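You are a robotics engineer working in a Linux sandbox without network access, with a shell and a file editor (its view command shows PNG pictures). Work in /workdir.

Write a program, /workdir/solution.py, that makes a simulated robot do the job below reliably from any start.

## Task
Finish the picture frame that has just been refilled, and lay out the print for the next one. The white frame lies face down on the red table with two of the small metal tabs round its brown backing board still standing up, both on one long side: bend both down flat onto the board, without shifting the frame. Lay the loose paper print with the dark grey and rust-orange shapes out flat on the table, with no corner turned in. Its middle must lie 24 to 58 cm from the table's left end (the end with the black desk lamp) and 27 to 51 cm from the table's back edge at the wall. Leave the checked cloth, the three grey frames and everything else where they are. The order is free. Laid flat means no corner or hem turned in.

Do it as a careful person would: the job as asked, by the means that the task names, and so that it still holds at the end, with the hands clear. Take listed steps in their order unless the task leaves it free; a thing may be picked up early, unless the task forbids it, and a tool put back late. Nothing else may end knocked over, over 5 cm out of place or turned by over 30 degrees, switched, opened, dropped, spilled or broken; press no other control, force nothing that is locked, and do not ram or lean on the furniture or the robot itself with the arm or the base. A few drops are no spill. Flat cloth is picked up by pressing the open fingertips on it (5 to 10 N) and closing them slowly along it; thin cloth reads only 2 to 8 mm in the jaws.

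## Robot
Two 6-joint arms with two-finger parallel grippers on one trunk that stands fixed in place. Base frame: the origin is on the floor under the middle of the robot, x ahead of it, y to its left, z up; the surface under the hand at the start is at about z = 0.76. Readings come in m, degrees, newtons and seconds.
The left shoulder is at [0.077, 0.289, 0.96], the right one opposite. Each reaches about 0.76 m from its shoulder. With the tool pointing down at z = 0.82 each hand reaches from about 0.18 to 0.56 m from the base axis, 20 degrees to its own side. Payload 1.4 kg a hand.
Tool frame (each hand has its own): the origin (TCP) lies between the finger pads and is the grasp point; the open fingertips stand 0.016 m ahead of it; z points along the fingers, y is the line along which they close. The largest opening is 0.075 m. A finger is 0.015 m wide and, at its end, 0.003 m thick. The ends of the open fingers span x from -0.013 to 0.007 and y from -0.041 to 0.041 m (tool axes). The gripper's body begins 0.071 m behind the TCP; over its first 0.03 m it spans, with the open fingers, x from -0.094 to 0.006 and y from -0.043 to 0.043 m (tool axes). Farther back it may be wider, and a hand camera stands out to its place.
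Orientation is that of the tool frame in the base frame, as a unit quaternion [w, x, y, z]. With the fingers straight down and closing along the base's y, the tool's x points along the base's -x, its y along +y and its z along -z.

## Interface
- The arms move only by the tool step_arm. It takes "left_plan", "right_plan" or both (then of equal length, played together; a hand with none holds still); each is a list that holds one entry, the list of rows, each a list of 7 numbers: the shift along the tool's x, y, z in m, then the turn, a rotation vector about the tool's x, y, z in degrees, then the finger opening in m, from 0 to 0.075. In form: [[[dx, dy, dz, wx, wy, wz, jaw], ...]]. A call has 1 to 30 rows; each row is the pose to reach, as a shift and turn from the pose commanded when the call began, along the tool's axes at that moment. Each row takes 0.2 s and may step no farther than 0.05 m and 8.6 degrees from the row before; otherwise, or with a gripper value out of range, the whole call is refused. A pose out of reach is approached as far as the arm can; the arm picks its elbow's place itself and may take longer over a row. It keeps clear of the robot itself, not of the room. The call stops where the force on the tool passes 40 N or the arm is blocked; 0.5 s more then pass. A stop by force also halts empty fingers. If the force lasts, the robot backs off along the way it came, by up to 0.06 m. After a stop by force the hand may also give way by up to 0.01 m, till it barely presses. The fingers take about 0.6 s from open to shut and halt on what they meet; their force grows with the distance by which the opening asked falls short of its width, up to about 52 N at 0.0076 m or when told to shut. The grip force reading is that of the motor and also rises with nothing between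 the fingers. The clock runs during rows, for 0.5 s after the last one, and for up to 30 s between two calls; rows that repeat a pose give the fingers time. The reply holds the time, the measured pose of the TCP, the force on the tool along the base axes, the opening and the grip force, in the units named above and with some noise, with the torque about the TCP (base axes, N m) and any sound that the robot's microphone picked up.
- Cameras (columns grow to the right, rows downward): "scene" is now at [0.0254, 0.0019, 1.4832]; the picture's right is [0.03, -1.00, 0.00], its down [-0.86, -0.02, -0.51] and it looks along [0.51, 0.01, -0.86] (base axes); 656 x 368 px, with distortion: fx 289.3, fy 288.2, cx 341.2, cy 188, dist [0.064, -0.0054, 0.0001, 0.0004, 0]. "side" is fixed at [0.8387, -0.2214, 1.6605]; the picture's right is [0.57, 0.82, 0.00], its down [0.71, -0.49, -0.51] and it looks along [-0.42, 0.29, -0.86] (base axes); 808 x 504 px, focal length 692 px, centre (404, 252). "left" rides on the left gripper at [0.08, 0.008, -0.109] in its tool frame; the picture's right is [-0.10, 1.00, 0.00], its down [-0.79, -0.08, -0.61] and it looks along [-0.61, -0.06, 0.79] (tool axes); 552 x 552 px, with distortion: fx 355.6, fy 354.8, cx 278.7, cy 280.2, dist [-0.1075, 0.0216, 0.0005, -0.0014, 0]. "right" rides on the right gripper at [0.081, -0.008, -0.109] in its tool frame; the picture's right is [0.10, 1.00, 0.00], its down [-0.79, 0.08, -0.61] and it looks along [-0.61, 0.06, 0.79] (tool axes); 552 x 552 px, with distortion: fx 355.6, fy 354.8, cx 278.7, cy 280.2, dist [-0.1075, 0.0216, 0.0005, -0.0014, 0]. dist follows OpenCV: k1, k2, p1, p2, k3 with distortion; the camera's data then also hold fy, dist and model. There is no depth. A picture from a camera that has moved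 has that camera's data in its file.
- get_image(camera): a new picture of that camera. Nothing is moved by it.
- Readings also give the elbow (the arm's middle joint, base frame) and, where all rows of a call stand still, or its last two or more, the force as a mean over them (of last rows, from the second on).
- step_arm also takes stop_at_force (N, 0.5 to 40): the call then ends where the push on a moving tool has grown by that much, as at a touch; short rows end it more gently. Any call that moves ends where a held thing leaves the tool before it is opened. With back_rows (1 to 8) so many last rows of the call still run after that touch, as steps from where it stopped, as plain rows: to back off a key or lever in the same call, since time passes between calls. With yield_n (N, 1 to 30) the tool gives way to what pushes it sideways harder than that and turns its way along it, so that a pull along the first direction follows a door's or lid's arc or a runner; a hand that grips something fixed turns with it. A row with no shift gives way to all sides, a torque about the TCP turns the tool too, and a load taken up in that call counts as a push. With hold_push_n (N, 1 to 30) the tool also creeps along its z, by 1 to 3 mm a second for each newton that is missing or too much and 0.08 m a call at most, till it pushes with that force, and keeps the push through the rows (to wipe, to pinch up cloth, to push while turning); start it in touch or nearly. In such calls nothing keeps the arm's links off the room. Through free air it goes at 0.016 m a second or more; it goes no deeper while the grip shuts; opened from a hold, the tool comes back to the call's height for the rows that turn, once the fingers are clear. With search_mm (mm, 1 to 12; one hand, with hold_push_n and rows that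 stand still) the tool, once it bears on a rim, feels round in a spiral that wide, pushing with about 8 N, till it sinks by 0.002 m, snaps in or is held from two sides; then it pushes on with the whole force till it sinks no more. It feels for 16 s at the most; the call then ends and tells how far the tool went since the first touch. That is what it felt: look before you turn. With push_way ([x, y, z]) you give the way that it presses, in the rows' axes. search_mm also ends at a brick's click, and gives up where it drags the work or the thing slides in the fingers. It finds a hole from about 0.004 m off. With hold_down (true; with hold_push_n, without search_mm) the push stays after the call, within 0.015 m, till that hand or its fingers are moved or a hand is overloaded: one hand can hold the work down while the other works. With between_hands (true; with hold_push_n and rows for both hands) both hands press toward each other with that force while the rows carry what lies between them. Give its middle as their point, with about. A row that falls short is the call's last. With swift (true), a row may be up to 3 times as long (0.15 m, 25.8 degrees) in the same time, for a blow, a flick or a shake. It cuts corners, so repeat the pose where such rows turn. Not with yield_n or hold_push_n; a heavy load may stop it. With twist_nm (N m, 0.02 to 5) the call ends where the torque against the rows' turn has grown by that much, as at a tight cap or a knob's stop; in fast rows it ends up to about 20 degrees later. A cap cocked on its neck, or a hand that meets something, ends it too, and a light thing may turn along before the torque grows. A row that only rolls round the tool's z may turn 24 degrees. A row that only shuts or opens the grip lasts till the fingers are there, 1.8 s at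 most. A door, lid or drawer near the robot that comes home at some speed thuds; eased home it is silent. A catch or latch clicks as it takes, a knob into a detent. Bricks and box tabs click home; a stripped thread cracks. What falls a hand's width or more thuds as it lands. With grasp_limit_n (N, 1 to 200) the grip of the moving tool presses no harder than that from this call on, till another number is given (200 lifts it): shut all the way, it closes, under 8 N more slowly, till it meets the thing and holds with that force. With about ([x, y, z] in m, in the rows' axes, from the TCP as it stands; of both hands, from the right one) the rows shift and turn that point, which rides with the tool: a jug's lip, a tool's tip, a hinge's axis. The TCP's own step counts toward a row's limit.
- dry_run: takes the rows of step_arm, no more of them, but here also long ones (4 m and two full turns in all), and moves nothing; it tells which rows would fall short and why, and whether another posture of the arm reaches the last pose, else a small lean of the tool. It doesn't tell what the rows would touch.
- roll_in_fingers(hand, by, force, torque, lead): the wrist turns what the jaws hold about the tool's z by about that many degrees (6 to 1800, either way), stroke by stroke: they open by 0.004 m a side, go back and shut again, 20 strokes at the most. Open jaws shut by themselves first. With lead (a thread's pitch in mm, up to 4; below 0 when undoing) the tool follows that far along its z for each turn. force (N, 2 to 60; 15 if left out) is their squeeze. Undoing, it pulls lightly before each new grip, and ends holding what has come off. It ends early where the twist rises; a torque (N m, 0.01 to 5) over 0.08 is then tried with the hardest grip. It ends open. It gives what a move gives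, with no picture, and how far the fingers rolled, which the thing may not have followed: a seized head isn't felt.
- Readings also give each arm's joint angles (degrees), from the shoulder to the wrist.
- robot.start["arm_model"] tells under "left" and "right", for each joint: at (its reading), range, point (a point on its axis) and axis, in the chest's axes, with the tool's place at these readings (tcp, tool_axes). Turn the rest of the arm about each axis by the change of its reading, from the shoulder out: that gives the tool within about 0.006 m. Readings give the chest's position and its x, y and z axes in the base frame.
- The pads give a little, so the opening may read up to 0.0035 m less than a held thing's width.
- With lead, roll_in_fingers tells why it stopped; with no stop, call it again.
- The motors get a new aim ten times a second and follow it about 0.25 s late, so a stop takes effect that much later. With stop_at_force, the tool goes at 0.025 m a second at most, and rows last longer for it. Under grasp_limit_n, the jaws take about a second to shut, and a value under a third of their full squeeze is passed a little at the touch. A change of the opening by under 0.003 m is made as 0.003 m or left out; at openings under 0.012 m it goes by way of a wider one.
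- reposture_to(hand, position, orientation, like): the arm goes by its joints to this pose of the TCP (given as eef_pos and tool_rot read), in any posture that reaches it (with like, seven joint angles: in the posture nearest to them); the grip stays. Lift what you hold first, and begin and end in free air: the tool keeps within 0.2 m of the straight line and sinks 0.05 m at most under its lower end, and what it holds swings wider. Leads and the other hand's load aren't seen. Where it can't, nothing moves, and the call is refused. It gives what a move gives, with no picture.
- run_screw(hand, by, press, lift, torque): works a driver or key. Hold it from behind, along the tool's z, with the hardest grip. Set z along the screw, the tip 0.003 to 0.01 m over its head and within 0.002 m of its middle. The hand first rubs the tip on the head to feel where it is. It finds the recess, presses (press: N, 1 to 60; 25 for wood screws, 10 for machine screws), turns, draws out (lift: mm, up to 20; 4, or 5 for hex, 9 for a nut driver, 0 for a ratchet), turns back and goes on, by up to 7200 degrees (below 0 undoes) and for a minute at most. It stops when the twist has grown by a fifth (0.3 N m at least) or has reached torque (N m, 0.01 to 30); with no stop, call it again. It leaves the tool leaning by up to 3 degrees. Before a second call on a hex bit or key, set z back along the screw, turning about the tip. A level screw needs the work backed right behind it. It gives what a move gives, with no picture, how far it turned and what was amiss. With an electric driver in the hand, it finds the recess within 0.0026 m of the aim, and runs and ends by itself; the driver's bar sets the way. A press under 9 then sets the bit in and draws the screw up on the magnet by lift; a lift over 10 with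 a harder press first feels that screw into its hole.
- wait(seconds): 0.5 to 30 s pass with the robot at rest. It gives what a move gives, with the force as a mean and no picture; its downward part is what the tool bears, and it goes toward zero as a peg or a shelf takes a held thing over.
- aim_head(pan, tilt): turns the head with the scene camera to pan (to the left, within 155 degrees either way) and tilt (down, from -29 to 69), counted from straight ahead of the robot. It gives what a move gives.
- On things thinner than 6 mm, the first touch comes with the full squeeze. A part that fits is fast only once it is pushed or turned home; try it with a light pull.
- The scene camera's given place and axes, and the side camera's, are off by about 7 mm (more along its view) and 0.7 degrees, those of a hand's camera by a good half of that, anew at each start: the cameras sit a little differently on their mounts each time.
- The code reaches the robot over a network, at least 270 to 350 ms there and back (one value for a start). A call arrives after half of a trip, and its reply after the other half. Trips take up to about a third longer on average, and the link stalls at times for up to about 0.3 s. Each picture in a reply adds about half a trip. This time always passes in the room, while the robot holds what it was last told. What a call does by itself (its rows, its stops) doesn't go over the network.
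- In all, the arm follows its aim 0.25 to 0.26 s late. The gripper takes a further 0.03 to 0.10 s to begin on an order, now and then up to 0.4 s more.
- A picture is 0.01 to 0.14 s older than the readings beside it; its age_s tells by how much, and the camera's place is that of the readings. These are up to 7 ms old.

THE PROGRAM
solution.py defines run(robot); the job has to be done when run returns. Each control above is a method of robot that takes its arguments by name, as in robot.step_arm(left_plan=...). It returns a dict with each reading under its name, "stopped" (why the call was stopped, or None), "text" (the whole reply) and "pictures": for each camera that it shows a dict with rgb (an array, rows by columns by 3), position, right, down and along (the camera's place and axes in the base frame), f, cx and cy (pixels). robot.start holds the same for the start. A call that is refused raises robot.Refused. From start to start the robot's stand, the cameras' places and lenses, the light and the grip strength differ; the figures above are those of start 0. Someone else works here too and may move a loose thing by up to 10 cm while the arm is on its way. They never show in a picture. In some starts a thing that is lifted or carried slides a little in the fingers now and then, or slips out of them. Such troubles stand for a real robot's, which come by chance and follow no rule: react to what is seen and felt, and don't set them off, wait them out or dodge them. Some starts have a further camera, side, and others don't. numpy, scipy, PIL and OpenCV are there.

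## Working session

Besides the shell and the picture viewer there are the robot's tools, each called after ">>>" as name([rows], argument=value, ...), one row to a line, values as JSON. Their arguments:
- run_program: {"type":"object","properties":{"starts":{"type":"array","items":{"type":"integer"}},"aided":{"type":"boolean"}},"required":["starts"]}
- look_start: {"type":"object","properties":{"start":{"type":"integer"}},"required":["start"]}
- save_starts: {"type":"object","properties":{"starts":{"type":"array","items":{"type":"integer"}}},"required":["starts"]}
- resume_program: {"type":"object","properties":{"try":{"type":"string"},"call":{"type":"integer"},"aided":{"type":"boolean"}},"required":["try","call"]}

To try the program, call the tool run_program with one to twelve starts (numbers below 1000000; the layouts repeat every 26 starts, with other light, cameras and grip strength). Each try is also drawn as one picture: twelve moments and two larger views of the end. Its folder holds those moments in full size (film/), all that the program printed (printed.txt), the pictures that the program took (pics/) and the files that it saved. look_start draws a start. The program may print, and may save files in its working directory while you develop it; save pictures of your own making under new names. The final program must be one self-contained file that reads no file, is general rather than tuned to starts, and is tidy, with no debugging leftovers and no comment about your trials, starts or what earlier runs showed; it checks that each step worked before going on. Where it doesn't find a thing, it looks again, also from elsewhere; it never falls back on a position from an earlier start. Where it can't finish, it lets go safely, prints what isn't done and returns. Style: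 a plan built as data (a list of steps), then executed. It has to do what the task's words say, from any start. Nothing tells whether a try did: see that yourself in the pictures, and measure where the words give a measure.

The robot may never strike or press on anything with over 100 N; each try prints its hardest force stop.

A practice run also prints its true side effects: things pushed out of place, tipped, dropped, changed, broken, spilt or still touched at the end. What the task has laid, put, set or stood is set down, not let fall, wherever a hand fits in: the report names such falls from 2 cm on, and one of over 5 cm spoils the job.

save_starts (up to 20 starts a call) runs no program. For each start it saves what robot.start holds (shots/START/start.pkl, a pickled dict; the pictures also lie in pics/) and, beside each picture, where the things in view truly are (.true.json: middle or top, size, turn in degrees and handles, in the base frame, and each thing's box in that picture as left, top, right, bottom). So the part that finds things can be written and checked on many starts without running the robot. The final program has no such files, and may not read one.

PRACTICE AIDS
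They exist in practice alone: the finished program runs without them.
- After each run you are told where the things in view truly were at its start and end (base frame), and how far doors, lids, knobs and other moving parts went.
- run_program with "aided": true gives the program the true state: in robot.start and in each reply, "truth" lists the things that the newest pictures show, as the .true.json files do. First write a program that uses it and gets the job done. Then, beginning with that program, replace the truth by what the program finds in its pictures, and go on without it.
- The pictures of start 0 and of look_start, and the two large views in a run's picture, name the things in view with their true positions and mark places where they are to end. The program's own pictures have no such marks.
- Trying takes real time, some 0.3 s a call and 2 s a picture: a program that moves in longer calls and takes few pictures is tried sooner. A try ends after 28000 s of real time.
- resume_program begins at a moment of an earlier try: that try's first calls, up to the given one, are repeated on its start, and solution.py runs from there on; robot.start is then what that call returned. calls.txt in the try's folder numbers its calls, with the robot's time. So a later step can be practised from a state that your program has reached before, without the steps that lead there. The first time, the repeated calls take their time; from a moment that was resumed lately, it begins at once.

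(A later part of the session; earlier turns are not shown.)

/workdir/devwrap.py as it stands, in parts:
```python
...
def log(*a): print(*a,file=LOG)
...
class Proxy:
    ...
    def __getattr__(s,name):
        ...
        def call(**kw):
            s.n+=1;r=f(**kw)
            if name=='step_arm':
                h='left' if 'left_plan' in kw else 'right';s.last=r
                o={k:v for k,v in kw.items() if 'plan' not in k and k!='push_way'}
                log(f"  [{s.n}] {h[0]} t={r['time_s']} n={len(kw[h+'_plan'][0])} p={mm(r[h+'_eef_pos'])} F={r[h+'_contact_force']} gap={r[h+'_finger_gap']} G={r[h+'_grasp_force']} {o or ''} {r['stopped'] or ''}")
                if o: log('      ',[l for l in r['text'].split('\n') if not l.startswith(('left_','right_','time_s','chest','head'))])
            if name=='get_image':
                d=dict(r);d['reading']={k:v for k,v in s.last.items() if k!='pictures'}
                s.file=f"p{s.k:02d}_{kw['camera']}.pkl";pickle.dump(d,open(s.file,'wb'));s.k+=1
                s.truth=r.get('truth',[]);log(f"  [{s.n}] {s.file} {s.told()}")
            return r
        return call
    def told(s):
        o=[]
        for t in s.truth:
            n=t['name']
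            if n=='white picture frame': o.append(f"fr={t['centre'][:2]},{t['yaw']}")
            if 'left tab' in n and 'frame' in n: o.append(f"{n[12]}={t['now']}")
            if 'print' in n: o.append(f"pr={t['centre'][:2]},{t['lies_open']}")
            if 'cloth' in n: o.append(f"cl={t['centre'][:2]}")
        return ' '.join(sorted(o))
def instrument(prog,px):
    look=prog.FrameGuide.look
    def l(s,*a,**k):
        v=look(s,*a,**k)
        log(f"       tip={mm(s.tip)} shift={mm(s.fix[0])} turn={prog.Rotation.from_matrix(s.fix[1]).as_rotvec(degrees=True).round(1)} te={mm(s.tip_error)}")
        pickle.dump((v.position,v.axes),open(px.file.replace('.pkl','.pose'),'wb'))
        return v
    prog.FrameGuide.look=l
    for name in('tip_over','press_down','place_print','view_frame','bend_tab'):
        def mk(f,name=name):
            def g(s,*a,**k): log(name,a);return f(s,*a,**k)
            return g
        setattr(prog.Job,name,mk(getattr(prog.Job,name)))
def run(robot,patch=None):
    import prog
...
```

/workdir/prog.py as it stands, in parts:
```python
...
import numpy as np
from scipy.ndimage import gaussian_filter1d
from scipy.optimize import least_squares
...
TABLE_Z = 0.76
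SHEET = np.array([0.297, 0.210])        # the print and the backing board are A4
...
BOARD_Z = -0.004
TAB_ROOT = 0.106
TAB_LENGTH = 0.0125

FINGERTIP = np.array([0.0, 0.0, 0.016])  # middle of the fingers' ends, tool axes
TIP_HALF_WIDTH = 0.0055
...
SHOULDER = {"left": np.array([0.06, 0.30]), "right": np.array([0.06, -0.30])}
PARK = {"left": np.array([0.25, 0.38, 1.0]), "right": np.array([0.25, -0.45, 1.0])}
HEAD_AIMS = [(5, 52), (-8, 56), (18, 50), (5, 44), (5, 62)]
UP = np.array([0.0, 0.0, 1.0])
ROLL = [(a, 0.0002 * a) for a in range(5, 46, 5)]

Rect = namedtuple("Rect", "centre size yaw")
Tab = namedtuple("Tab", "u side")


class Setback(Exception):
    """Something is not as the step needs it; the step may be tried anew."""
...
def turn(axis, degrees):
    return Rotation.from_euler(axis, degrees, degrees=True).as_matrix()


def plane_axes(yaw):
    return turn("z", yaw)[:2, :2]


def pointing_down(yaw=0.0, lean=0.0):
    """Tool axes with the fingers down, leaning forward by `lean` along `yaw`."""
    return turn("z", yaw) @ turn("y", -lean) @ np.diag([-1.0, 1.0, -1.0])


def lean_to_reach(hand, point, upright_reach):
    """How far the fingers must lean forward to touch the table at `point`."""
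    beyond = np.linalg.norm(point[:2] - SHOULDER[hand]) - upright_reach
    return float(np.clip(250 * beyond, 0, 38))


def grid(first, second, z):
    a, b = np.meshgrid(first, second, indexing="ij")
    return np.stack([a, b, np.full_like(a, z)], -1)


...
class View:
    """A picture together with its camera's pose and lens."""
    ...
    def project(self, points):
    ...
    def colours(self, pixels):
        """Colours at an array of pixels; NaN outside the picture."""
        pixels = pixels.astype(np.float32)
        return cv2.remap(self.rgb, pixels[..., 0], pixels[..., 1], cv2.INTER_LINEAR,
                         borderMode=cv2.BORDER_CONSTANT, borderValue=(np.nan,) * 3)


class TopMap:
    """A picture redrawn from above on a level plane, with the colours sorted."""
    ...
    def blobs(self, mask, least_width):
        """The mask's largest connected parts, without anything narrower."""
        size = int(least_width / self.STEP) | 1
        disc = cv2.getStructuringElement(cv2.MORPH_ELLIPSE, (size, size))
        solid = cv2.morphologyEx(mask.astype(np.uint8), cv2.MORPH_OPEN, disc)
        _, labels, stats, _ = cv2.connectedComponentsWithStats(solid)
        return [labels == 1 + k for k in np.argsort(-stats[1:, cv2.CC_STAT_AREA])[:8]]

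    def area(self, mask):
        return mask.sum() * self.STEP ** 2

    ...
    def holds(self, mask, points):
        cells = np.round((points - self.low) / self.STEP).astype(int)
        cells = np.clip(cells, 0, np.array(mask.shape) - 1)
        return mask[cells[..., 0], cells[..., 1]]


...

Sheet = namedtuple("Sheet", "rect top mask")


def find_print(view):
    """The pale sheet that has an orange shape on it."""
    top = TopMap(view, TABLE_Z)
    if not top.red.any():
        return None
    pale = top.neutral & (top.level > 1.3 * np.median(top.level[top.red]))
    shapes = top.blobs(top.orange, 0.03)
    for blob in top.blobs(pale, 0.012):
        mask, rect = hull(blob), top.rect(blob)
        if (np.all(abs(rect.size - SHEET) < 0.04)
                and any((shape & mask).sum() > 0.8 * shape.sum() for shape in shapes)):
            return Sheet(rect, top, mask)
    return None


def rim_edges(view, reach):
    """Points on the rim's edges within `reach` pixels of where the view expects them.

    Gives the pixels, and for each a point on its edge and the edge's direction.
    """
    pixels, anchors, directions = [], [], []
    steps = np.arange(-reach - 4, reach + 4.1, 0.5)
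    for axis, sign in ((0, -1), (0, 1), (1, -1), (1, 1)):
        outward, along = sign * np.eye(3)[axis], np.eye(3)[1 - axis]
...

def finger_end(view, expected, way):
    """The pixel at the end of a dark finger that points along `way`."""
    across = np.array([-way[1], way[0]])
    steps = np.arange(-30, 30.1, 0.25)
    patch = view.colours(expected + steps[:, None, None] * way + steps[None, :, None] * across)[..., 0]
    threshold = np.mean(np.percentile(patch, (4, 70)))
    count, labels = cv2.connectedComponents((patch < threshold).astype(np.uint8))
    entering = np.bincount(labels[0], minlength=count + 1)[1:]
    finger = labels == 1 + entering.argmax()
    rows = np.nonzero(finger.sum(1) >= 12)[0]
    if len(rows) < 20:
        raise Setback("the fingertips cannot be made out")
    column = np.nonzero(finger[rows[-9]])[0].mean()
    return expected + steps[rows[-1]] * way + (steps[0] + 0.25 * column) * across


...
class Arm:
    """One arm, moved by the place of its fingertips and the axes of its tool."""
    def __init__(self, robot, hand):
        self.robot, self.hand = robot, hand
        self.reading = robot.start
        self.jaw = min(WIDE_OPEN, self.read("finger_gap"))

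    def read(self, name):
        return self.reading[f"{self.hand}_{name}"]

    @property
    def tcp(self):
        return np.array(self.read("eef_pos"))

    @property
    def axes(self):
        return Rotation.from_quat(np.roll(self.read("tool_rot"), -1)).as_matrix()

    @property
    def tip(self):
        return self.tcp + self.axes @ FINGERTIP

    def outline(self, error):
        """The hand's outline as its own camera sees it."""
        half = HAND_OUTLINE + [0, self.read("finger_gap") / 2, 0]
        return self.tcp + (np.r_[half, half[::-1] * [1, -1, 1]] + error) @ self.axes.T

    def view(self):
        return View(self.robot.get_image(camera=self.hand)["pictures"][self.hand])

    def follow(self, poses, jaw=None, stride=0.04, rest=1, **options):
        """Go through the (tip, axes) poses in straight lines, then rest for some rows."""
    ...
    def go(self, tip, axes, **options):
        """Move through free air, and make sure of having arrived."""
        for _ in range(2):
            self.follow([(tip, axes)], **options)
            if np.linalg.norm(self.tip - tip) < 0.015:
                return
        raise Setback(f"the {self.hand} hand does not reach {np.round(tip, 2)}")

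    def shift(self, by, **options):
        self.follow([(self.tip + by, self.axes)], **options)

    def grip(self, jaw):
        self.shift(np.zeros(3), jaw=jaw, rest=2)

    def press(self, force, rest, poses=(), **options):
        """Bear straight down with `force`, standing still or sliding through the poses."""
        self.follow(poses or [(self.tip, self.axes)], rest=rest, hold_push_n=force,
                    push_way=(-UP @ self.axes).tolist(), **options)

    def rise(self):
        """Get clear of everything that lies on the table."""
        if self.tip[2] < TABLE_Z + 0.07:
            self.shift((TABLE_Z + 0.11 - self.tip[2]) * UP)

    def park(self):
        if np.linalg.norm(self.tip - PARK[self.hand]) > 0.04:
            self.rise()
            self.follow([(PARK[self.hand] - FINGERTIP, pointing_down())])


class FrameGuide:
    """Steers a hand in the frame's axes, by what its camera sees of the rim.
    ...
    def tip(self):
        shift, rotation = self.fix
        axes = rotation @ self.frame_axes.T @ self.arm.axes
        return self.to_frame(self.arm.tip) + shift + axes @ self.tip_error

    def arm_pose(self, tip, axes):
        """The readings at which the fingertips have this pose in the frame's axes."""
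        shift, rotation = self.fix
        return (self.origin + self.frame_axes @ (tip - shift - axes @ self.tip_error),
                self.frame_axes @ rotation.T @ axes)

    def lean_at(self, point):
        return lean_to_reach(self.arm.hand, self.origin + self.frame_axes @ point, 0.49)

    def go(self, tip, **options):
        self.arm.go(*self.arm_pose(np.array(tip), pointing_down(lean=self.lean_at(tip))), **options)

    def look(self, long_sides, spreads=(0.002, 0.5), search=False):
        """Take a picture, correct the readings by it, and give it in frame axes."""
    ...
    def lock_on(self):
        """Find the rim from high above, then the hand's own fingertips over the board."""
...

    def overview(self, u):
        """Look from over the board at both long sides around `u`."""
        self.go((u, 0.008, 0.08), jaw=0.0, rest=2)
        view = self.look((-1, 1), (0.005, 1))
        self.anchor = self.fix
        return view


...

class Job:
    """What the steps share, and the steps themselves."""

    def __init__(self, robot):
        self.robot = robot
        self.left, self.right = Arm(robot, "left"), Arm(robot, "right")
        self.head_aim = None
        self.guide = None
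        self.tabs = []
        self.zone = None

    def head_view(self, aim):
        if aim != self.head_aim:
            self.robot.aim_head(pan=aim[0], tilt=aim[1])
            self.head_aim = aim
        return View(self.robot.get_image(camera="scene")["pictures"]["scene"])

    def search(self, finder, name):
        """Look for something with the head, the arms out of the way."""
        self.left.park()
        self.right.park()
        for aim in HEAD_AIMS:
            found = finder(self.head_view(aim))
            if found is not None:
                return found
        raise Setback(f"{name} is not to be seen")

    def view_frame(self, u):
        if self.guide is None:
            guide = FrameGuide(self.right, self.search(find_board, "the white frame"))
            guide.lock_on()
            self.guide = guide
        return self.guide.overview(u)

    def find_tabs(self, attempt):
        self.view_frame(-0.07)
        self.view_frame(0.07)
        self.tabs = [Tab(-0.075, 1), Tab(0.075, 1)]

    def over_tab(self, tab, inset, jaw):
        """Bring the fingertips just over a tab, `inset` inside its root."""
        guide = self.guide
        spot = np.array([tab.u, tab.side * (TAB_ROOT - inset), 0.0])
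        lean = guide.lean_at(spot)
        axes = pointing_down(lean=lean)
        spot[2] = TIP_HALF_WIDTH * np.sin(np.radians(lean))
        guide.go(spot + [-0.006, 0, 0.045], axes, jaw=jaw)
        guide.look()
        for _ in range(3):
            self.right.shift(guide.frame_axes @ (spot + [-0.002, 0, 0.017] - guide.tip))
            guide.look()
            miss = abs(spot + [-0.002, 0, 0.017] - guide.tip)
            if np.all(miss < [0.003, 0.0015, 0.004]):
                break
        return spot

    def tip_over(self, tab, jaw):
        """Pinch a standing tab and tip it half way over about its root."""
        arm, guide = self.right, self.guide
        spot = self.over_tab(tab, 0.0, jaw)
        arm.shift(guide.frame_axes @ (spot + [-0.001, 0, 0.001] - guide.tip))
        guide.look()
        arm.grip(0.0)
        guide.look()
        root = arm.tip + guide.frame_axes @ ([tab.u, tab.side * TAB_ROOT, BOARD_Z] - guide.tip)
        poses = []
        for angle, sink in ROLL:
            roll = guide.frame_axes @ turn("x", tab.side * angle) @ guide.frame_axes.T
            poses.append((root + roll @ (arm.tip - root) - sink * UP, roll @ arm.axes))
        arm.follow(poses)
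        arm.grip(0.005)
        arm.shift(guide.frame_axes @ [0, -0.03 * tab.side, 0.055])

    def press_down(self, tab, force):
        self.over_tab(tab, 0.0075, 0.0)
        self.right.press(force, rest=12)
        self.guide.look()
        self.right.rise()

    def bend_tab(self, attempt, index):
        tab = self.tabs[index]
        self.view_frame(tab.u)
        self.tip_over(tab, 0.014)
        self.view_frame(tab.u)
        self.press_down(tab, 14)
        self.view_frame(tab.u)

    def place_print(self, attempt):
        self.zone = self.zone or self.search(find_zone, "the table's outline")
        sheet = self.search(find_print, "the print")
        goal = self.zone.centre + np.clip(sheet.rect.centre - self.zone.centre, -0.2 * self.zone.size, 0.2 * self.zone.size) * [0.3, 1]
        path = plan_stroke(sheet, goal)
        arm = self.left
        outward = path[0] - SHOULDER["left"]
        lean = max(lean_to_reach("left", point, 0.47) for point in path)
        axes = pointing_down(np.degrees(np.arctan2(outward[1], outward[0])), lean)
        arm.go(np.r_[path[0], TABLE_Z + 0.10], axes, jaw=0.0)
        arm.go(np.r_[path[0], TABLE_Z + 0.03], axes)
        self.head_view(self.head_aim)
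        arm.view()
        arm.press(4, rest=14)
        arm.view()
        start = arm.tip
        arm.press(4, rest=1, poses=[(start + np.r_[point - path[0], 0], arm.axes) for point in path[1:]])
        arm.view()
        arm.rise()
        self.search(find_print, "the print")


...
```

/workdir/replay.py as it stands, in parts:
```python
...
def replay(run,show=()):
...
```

View /workdir/v/a.png

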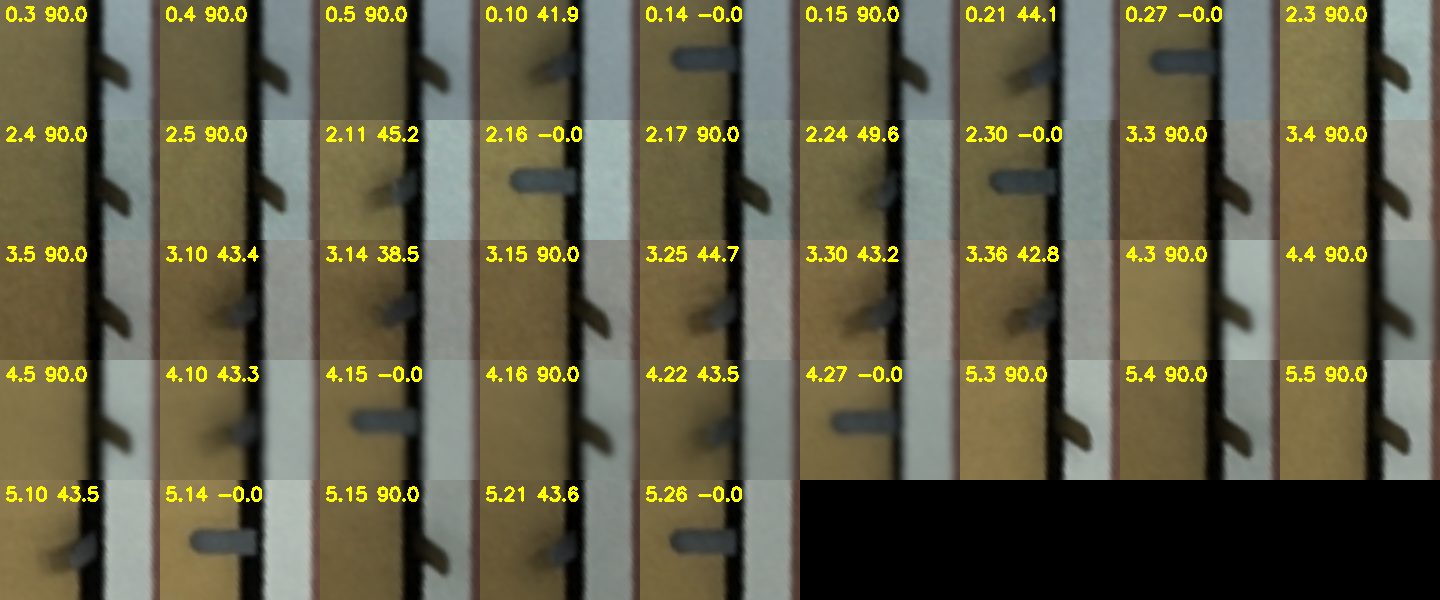

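```bash
cd /workdir && python3 - <<'E'
s=open('prog.py').read()
s=s.replace('from scipy.ndimage import gaussian_filter1d','from scipy.ndimage import gaussian_filter1d, label, median_filter')
s=s.replace('TAB_ROOT = 0.106\nTAB_LENGTH = 0.0125\n','TAB_ROOT = 0.1065\nTAB_LENGTH = 0.012\nLEANING = 55                            # a tab bent this far can be pressed down\nFLAT = 10\n')
s=s.replace('ROLL = [(a, 0.0002 * a) for a in range(5, 46, 5)]\n','ROLL = [(a, 0.00008 * a) for a in range(5, 51, 5)]\n')
s=s.replace('''Tab = namedtuple("Tab", "u side")
''','''Sheet = namedtuple("Sheet", "rect top mask")
Tab = namedtuple("Tab", "u side")
Step = namedtuple("Step", "name is_done action arguments attempts")
''').replace('''Sheet = namedtuple("Sheet", "rect top mask")


def find_print''','def find_print')
s=s.replace('''def finger_end(view, expected, way):''','''def standing_tabs(view, around):
    """Tabs near u = `around` that show dark against the white rim."""
    us = np.arange(max(around - 0.08, -0.135), min(around + 0.08, 0.135), 0.0005)
    tabs = []
    for side in (-1, 1):
        points = grid(us, np.linspace(0.004, 0.007, 5), side * TAB_ROOT)[..., [0, 2, 1]]
        light = view.colours(view.project(points)).min(-1).mean(1)
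        runs, count = label(light < 0.6 * median_filter(np.nan_to_num(light), 61))
        spans = [us[runs == 1 + k] for k in range(count)]
        tabs += [Tab(span.mean(), side) for span in spans if 0.002 < np.ptp(span) < 0.009]
    return tabs


def tab_tip(angle):
    """The v and z of a tab's free end, when it stands at `angle` to the board."""
    return (TAB_ROOT - TAB_LENGTH * np.cos(np.radians(angle)),
            BOARD_Z + TAB_LENGTH * np.sin(np.radians(angle)))


def tab_angle(view, tab):
    """A tab's angle to the board, by how far it shows grey over the board; 90 if not at all."""
    us, vs = tab.u + np.arange(-0.012, 0.012, 0.0004), np.arange(0.088, 0.1045, 0.0002)
    rgb = view.colours(view.project(grid(us, tab.side * vs, BOARD_Z)))
    if np.isnan(rgb).any():
        raise Setback("the tab is out of sight")
    bluish = cv2.GaussianBlur(np.log((rgb[..., 2] + 4) / (rgb[..., 0] + 4)), (0, 0), 1.5)
    grey = (bluish - np.median(bluish, axis=0) > 0.3)[abs(us - tab.u) < 0.007].sum(0) >= 4
    if grey.sum() < 4:
        return 90.0
    angles = np.arange(0, 70)
    v, z = tab_tip(angles)
    eye_v, eye_z = tab.side * view.position[1], view.position[2]
    seen_at = eye_v + (v - eye_v) * (eye_z - BOARD_Z) / (eye_z - z)
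    return float(np.interp(vs[grey][0], seen_at, angles))


def finger_end(view, expected, way):''')
s=s.replace('''        for _ in range(2):
            self.follow([(tip, axes)], **options)
            if np.linalg.norm(self.tip - tip) < 0.015:
                return
        raise Setback(f"the {self.hand} hand does not reach {np.round(tip, 2)}")
''','''        for allowed in (0.012, 0.015, 0.025):
            self.follow([(tip, axes)], **options)
            if np.linalg.norm(self.tip - tip) < allowed:
                return
        raise Setback(f"the {self.hand} hand does not reach {np.round(tip, 2)}")
''')
s=s.replace('''    def overview(self, u):''','''    def glide_to(self, spot, side, jaw, stages):
        """Come down a slope to `spot`, checking the aim at each (height, tolerance) stage.

        The joints have play, so they are kept turning one way: a miss is put right
        by backing up the slope and coming down it again.
        """
        arm = self.arm
        slope = np.array([-0.5, 0.1 * side, 1.0])
        axes = pointing_down(lean=self.lean_at(spot))
        arm.follow([self.arm_pose(spot + height * slope, axes) for height in (0.065, 0.04)], jaw)
        self.look((side,))
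        for height, tolerance in stages:
            for backing in (0.0, 0.025, 0.025, 0.025):
                by = spot + height * slope - self.tip
                way = [by + backing * slope, by] if backing else [by]
                arm.follow([(arm.tip + self.frame_axes @ leg, arm.axes) for leg in way],
                           stride=0.012, rest=2)
                self.look((side,))
                miss = abs(spot + height * slope - self.tip)
                if np.all(miss < tolerance):
                    break
            if np.any(miss > 2 * np.array(tolerance)):
                raise Setback("the fingertips cannot be brought to the tab")

    def overview(self, u):''')
a=s.index('class Job:')
s=s[:a]+'''class Job:
    """What is known of the table, with the checks and actions of the steps."""

    def __init__(self, robot):
        self.robot = robot
        self.left, self.right = Arm(robot, "left"), Arm(robot, "right")
        self.head_aim = None
        self.guide = None
        self.tabs = []
        self.angles = {}
        self.zone = None
        self.sheet = None

    def forget_places(self):
        self.guide, self.angles, self.sheet = None, {}, None

    def head_view(self, aim):
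        if aim != self.head_aim:
            self.robot.aim_head(pan=aim[0], tilt=aim[1])
            self.head_aim = aim
        return View(self.robot.get_image(camera="scene")["pictures"]["scene"])

    def search(self, finder, name):
        """Look for something with the head, the arms out of the way."""
        self.clear_hands()
        for aim in HEAD_AIMS:
            found = finder(self.head_view(aim))
            if found is not None:
                return found
        raise Setback(f"{name} is not to be seen")

    def hands_are_clear(self):
        return self.left.is_parked and self.right.is_parked

    def clear_hands(self, attempt=0):
        self.left.park()
        self.right.park()

    # The tabs

    def view_frame(self, u):
        if self.guide is None:
            guide = FrameGuide(self.right, self.search(find_board, "the white frame"))
            guide.lock_on()
            self.guide = guide
        return self.guide.overview(u)

    def tabs_are_found(self):
        return len(self.tabs) == 2

    def find_tabs(self, attempt):
        offset = (0.0, -0.02, 0.02)[attempt % 3]
        seen = []
        for u in (0.07 + offset, -0.07 + offset):
            for tab in standing_tabs(self.view_frame(u), u):
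                if all(tab.side != other.side or abs(tab.u - other.u) > 0.015 for other in seen):
                    seen.append(tab)
        one_side = max(([tab for tab in seen if tab.side == side] for side in (1, -1)), key=len)
        if len(self.tabs) <= len(one_side) <= 2:
            self.tabs = sorted(one_side)

    def tab_is_within(self, index, angle):
        if index >= len(self.tabs):
            raise Setback("that tab has not been found")
        if index not in self.angles:
            tab = self.tabs[index]
            self.angles[index] = tab_angle(self.view_frame(tab.u), tab)
        return self.angles[index] <= angle

    def tab_leans(self, index):
        return self.tab_is_within(index, LEANING)

    def tab_is_flat(self, index):
        return self.tab_is_within(index, FLAT)

    def tip_tab(self, index, attempt):
        """Pinch an upright tab and tip it over about its root."""
        arm, guide, tab = self.right, self.guide, self.tabs[index]
        del self.angles[index]
        root = np.array([tab.u, tab.side * TAB_ROOT, BOARD_Z])
        low_corner = TIP_HALF_WIDTH * np.sin(np.radians(guide.lean_at(root)))
        guide.glide_to(root + (0.006 + low_corner) * UP, tab.side, 0.02 if attempt else 0.014,
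                       [(0.014, (0.004, 0.002, 0.004)), (0.0, (0.003, 0.0015, 0.002))])
        depth = guide.tip[2] - BOARD_Z
        try:
            arm.grip(0.0)
            pivot, poses = arm.tip - depth * UP, []
            for angle, sink in ROLL:
                roll = guide.frame_axes @ turn("x", tab.side * angle) @ guide.frame_axes.T
                poses.append((pivot + roll @ (depth * UP) - sink * UP, roll @ arm.axes))
            arm.follow(poses)
        finally:
            arm.grip(0.005)
            arm.shift(guide.frame_axes @ [0, -0.03 * tab.side, 0.045])

    def press_tab(self, index, attempt):
        """Press a leaning tab down by its free end, harder at each attempt."""
        if not self.tab_leans(index):
            return self.tip_tab(index, attempt)
        tab = self.tabs[index]
        v, z = tab_tip(self.angles.pop(index))
        over = np.array([tab.u - 0.0015, tab.side * (v - 0.0005), z + 0.008])
        self.guide.glide_to(over, tab.side, 0.0, [(0.0, (0.003, 0.001, 0.004))])
        self.right.press(min(18 + 6 * attempt, 30), rest=12)
        self.right.rise()

    # The print

    def seen_print(self):
        self.sheet = self.sheet or self.search(find_print, "the print")
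        return self.sheet

    def print_is_placed(self):
        self.zone = self.zone or self.search(find_zone, "the table's outline")
        off = (self.seen_print().rect.centre - self.zone.centre) @ plane_axes(self.zone.yaw)
        return np.all(abs(off) < self.zone.size / 2 - 0.045)

    def print_is_flat(self):
        rect, top, mask = self.seen_print()
        corners = np.array([[1, 1], [1, -1], [-1, 1], [-1, -1]]) * (SHEET / 2 - 0.015)
        return top.holds(mask, rect.centre + corners @ plane_axes(rect.yaw).T).all()

    def slide_print(self, attempt):
        """Put a fingertip on the print and draw it over the table."""
        arm, sheet, self.sheet = self.left, self.sheet, None
        travel = self.zone.centre - sheet.rect.centre
        travel -= travel * min(0.04 / np.linalg.norm(travel), 0.25)
        touch = touch_point(sheet, travel)
        outward = touch - SHOULDER["left"]
        axes = pointing_down(np.degrees(np.arctan2(outward[1], outward[0])),
                             max(lean_to_reach("left", end, 0.47) for end in (touch, touch + travel)))
        arm.follow([(np.r_[touch, TABLE_Z + 0.10], axes)], jaw=0.0)
        arm.go(np.r_[touch, TABLE_Z + 0.035], axes)
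        if has_left_its_place(sheet, self.head_view(self.head_aim)):
            raise Setback("the print is not where it was")
        arm.press(4, rest=15)
        arm.press(4, rest=2, to=arm.tip + np.r_[travel, 0])
        arm.rise()


PLAN = [
    Step("find the two standing tabs", Job.tabs_are_found, Job.find_tabs, (), 4),
    Step("tip the near tab over", Job.tab_leans, Job.tip_tab, (0,), 4),
    Step("press the near tab flat", Job.tab_is_flat, Job.press_tab, (0,), 5),
    Step("tip the far tab over", Job.tab_leans, Job.tip_tab, (1,), 4),
    Step("press the far tab flat", Job.tab_is_flat, Job.press_tab, (1,), 5),
    Step("slide the print to its place", Job.print_is_placed, Job.slide_print, (), 6),
    Step("see that the print lies flat", Job.print_is_flat, None, (), 0),
    Step("take the hands clear", Job.hands_are_clear, Job.clear_hands, (), 2),
]


def carry_out(job, step):
    """Act until the step's check holds or its attempts are used up."""
    attempts = setbacks = 0
    while setbacks < 4:
        try:
            if step.is_done(job, *step.arguments):
                return True
            if attempts == step.attempts:
                return False
            step.action(job, *step.arguments, attempts)
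            attempts += 1
        except (Setback, job.robot.Refused) as reason:
            print(f"{step.name}: {reason}")
            setbacks += 1
            job.forget_places()
    return False


def run(robot):
    job = Job(robot)
    undone = [step.name for step in PLAN if not carry_out(job, step)]
    print("Not done: " + "; ".join(undone) if undone else "Done.")
'''
s=s.replace('''    def press(self, force, rest, poses=(), **options):
        """Bear straight down with `force`, standing still or sliding through the poses."""
        self.follow(poses or [(self.tip, self.axes)], rest=rest, hold_push_n=force,
                    push_way=(-UP @ self.axes).tolist(), **options)
''','''    def press(self, force, rest, to=None):
        """Bear straight down with `force`, standing still or sliding to a point."""
        self.follow([(self.tip if to is None else to, self.axes)], stride=0.015, rest=rest,
                    hold_push_n=force, push_way=(-UP @ self.axes).tolist())
''')
s=s.replace('''    def park(self):
        if np.linalg.norm(self.tip - PARK[self.hand]) > 0.04:
            self.rise()
            self.follow([(PARK[self.hand] - FINGERTIP, pointing_down())])
''','''    @property
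    def is_parked(self):
        return np.linalg.norm(self.tip - PARK[self.hand]) < 0.04

    def park(self):
        if not self.is_parked:
            self.rise()
            self.follow([(PARK[self.hand], pointing_down())])
''').replace('[0.25, 0.38, 1.0]','[0.25, 0.38, 0.98]').replace('[0.25, -0.45, 1.0]','[0.25, -0.45, 0.98]')
s=s.replace('''def rim_edges(view, reach):''','''def has_left_its_place(sheet, view):
    """Whether bare table now shows where the sheet lay, from the same head position."""
    top = TopMap(view, TABLE_Z)
    bare = top.red & (top.level > 0.6 * np.median(top.level[top.red]))
    return any(top.area(blob) > 0.001 for blob in top.blobs(bare & sheet.mask, 0.012))


def touch_point(sheet, travel):
    """A point well inside the sheet, within reach and toward the side that will lead."""
    half = SHEET / 2 - 0.015
    local = grid(np.linspace(-half[0], half[0], 55), np.linspace(-half[1], half[1], 37), 0)
    local = local[..., :2].reshape(-1, 2)
    levers = local @ plane_axes(sheet.rect.yaw).T
    way = travel / np.linalg.norm(travel)
    inset = (SHEET / 2 - abs(local)).min(1)
    reach = np.linalg.norm(sheet.rect.centre + levers - SHOULDER["left"], axis=1)
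    cost = (abs(levers @ [-way[1], way[0]]) + np.maximum(0, 0.05 - levers @ way)
            + 6 * np.maximum(0, 0.04 - inset) + 3 * np.maximum(0, reach - 0.56)
            + 20 * np.maximum(0, reach - 0.62))
    return sheet.rect.centre + levers[cost.argmin()]


def rim_edges(view, reach):''')
open('prog.py','w').write(s)

w=open('devwrap.py').read()
w=w.replace("""G={r[h+'_grasp_force']} {o or ''} {r['stopped'] or ''}")
                if o: log('      ',[l for l in r['text'].split('\\n') if not l.startswith(('left_','right_','time_s','chest','head'))])""","""G={r[h+'_grasp_force']} {o or ''} {r['stopped'] or ''} {s.told(r.get('truth',[]))}")""")
w=w.replace("def told(s):","def told(s,truth=None):").replace("for t in s.truth:","for t in (s.truth if truth is None else truth):")
w=w.replace("""    for name in('tip_over','press_down','place_print','view_frame','bend_tab'):
        def mk(f,name=name):
            def g(s,*a,**k): log(name,a);return f(s,*a,**k)
            return g
        setattr(prog.Job,name,mk(getattr(prog.Job,name)))
""","""    def mk(f,name):
        def g(s,*a,**k): log(name,a);return f(s,*a,**k)
        return g
    prog.Job.view_frame=mk(prog.Job.view_frame,'view_frame')
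    prog.PLAN[:]=[st._replace(action=mk(st.action,st.action.__name__)) if st.action else st for st in prog.PLAN]
    for name in('tab_angle','standing_tabs','touch_point','has_left_its_place','find_board','find_zone','find_print'):
        def mk2(f,name=name):
            def g(*a):
                r=f(*a);log('      ',name,'->',getattr(r,'rect',r));return r
            return g
        setattr(prog,name,mk2(getattr(prog,name)))
""")
open('devwrap.py','w').write(w)
E
cat > t7.py <<'E'
import replay,prog,glob,numpy as np,sys
for run in sorted(glob.glob(f'runs/{sys.argv[1]}_start*')):
    o=[]
    for k,wide,g,v,d,_ in replay.replay(run):
        if not wide: continue
        u=0.075 if g.tip[0]>0 else -0.075
        T=[t['now'] for t in d['truth'] if t['name']==('white frame upper left tab' if u>0 else 'white frame lower left tab')]
        o.append(f"{T[0] if T else '?'}>{prog.tab_angle(v,prog.Tab(u,1)):.0f}/{prog.tab_angle(v,prog.Tab(u,-1)):.0f}"+''.join(f'[{t.u*1000*t.side:.0f}]' for t in prog.standing_tabs(v,u)))
    print(run[5:],*o)
E
python3 t7.py 015
```

```text
015_start0 90.0>90/0[-75] 90.0>90/1[75] 90.0>90/0[-75] 41.9>45/0 -0.0>3/0 90.0>90/0[75] 44.1>44/0 -0.0>0/1
015_start2 90.0>90/0[-75] 90.0>90/0[75] 90.0>90/0[-75] 45.2>45/0 -0.0>1/0 90.0>90/1[75] 49.6>90/1 -0.0>1/1
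015_start3 90.0>90/1[-75] 90.0>90/1[75] 90.0>90/3[-75] 43.4>44/3 38.5>40/1 90.0>90/1[75] 44.7>46/3 43.2>45/1 42.8>44/1
015_start4 90.0>90/3[-75] 90.0>90/3[75] 90.0>90/3[-75] 43.3>46/1 -0.0>3/1 90.0>90/3[75] 43.5>44/3 -0.0>5/3
015_start5 90.0>90/0[-76] 90.0>90/1[75] 90.0>90/1[-75] 43.5>45/1 -0.0>1/1 90.0>90/1[75] 43.6>44/1 -0.0>3/1
```

```bash
cd /workdir && python3 - <<'E'
s=open('prog.py').read()
s=s.replace('''    """A tab's angle to the board, by how far it shows grey over the board; 90 if not at all."""
''','''    """A tab's angle to the board, by how far it shows grey over the board.

    One that shows over neither board nor rim lies before the dark gap between them.
    """
    if any(other.side == tab.side and abs(other.u - tab.u) < 0.01
           for other in standing_tabs(view, tab.u)):
        return 90
''').replace('''    if grey.sum() < 4:
        return 90.0
''','''    if grey.sum() < 4:
        return LEANING
''')
s=s.replace('''        if not self.tab_leans(index):
            return self.tip_tab(index, attempt)
''','''        if not self.tab_leans(index) or (attempt % 2 and self.angles[index] == LEANING):
            return self.tip_tab(index, attempt)
''')
open('prog.py','w').write(s)
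E
cat > solution.py <<'E'
import sys
sys.path.insert(0,'/workdir')
def run(robot):
    import devwrap
    devwrap.run(robot)
E
cat > fr.py <<'E'
import sys,glob,re
for d in sorted(glob.glob(f'runs/{sys.argv[1]}*'),key=lambda s:int(s.split('start')[1])):
    out=[];last=None;sec='';tip='';looks=0;pr=None
    for l in open(d+'/log.txt'):
        if not l.startswith(' '):
            sec=l.split()[0]
            if sec in('tip_tab','press_tab','slide_print'): out.append('\n   '+sec[:5]);looks=0
        m=re.search(r'tip=\((.*?)\)',l)
        if m: tip=m[1];looks+=1
        ev=''
        m=re.search(r' r t=.* n=(\d+) .*F=\[.*, (.*?)\] gap=(\S+) G=(\S+)',l)
        if m and sec=='tip_tab':
            if m[1]=='3' and float(m[4])>5: ev='shut';out.append(f'{looks}x({tip})')
            elif int(m[1])>8 and float(m[4])>5: ev='roll';out.append('F'+m[2])
            elif m[1]=='3': ev='rel'
        if m and sec=='press_tab' and 'hold' in l: out.append(f'{looks}x({tip}) F{m[2]}');ev='press'
        m=re.search(r' l t=.*F=\[.*, (.*?)\] gap.*hold',l)
        if m: out.append('F'+m[1])
        m=re.search(r'fr=\[(.*?), (.*?)\],(\S+)',l)
        if m:
            f=(round(float(m[1])*1000),round(float(m[2])*1000),round(float(m[3])))
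            if last is None: f0=f
            elif f!=last: out.append(ev+str(tuple(a-b for a,b in zip(f,f0))).replace(' ',''))
            last=f
        if 'right.pkl' in l: T=','.join(re.findall(r' ([lu]=\S+)',l))
        if 'scene.pkl' in l: P=' '.join(re.findall(r' ((?:pr|cl)=\[.*?\])',l))
        m=re.search(r'tab_angle -> (\S+)',l)
        if m and float(m[1])!=90: out.append(f'[{T} seen {float(m[1]):.0f}]')
        m=re.search(r'find_print -> Rect\(centre=array\((.*?)\)',l)
        if m and sec=='slide_print': out.append(P+' seen'+m[1])
    print(d[5:],' '.join(out),'\n  ',open(d+'/printed.txt').read().strip())
E
```

```text
(no output)
```

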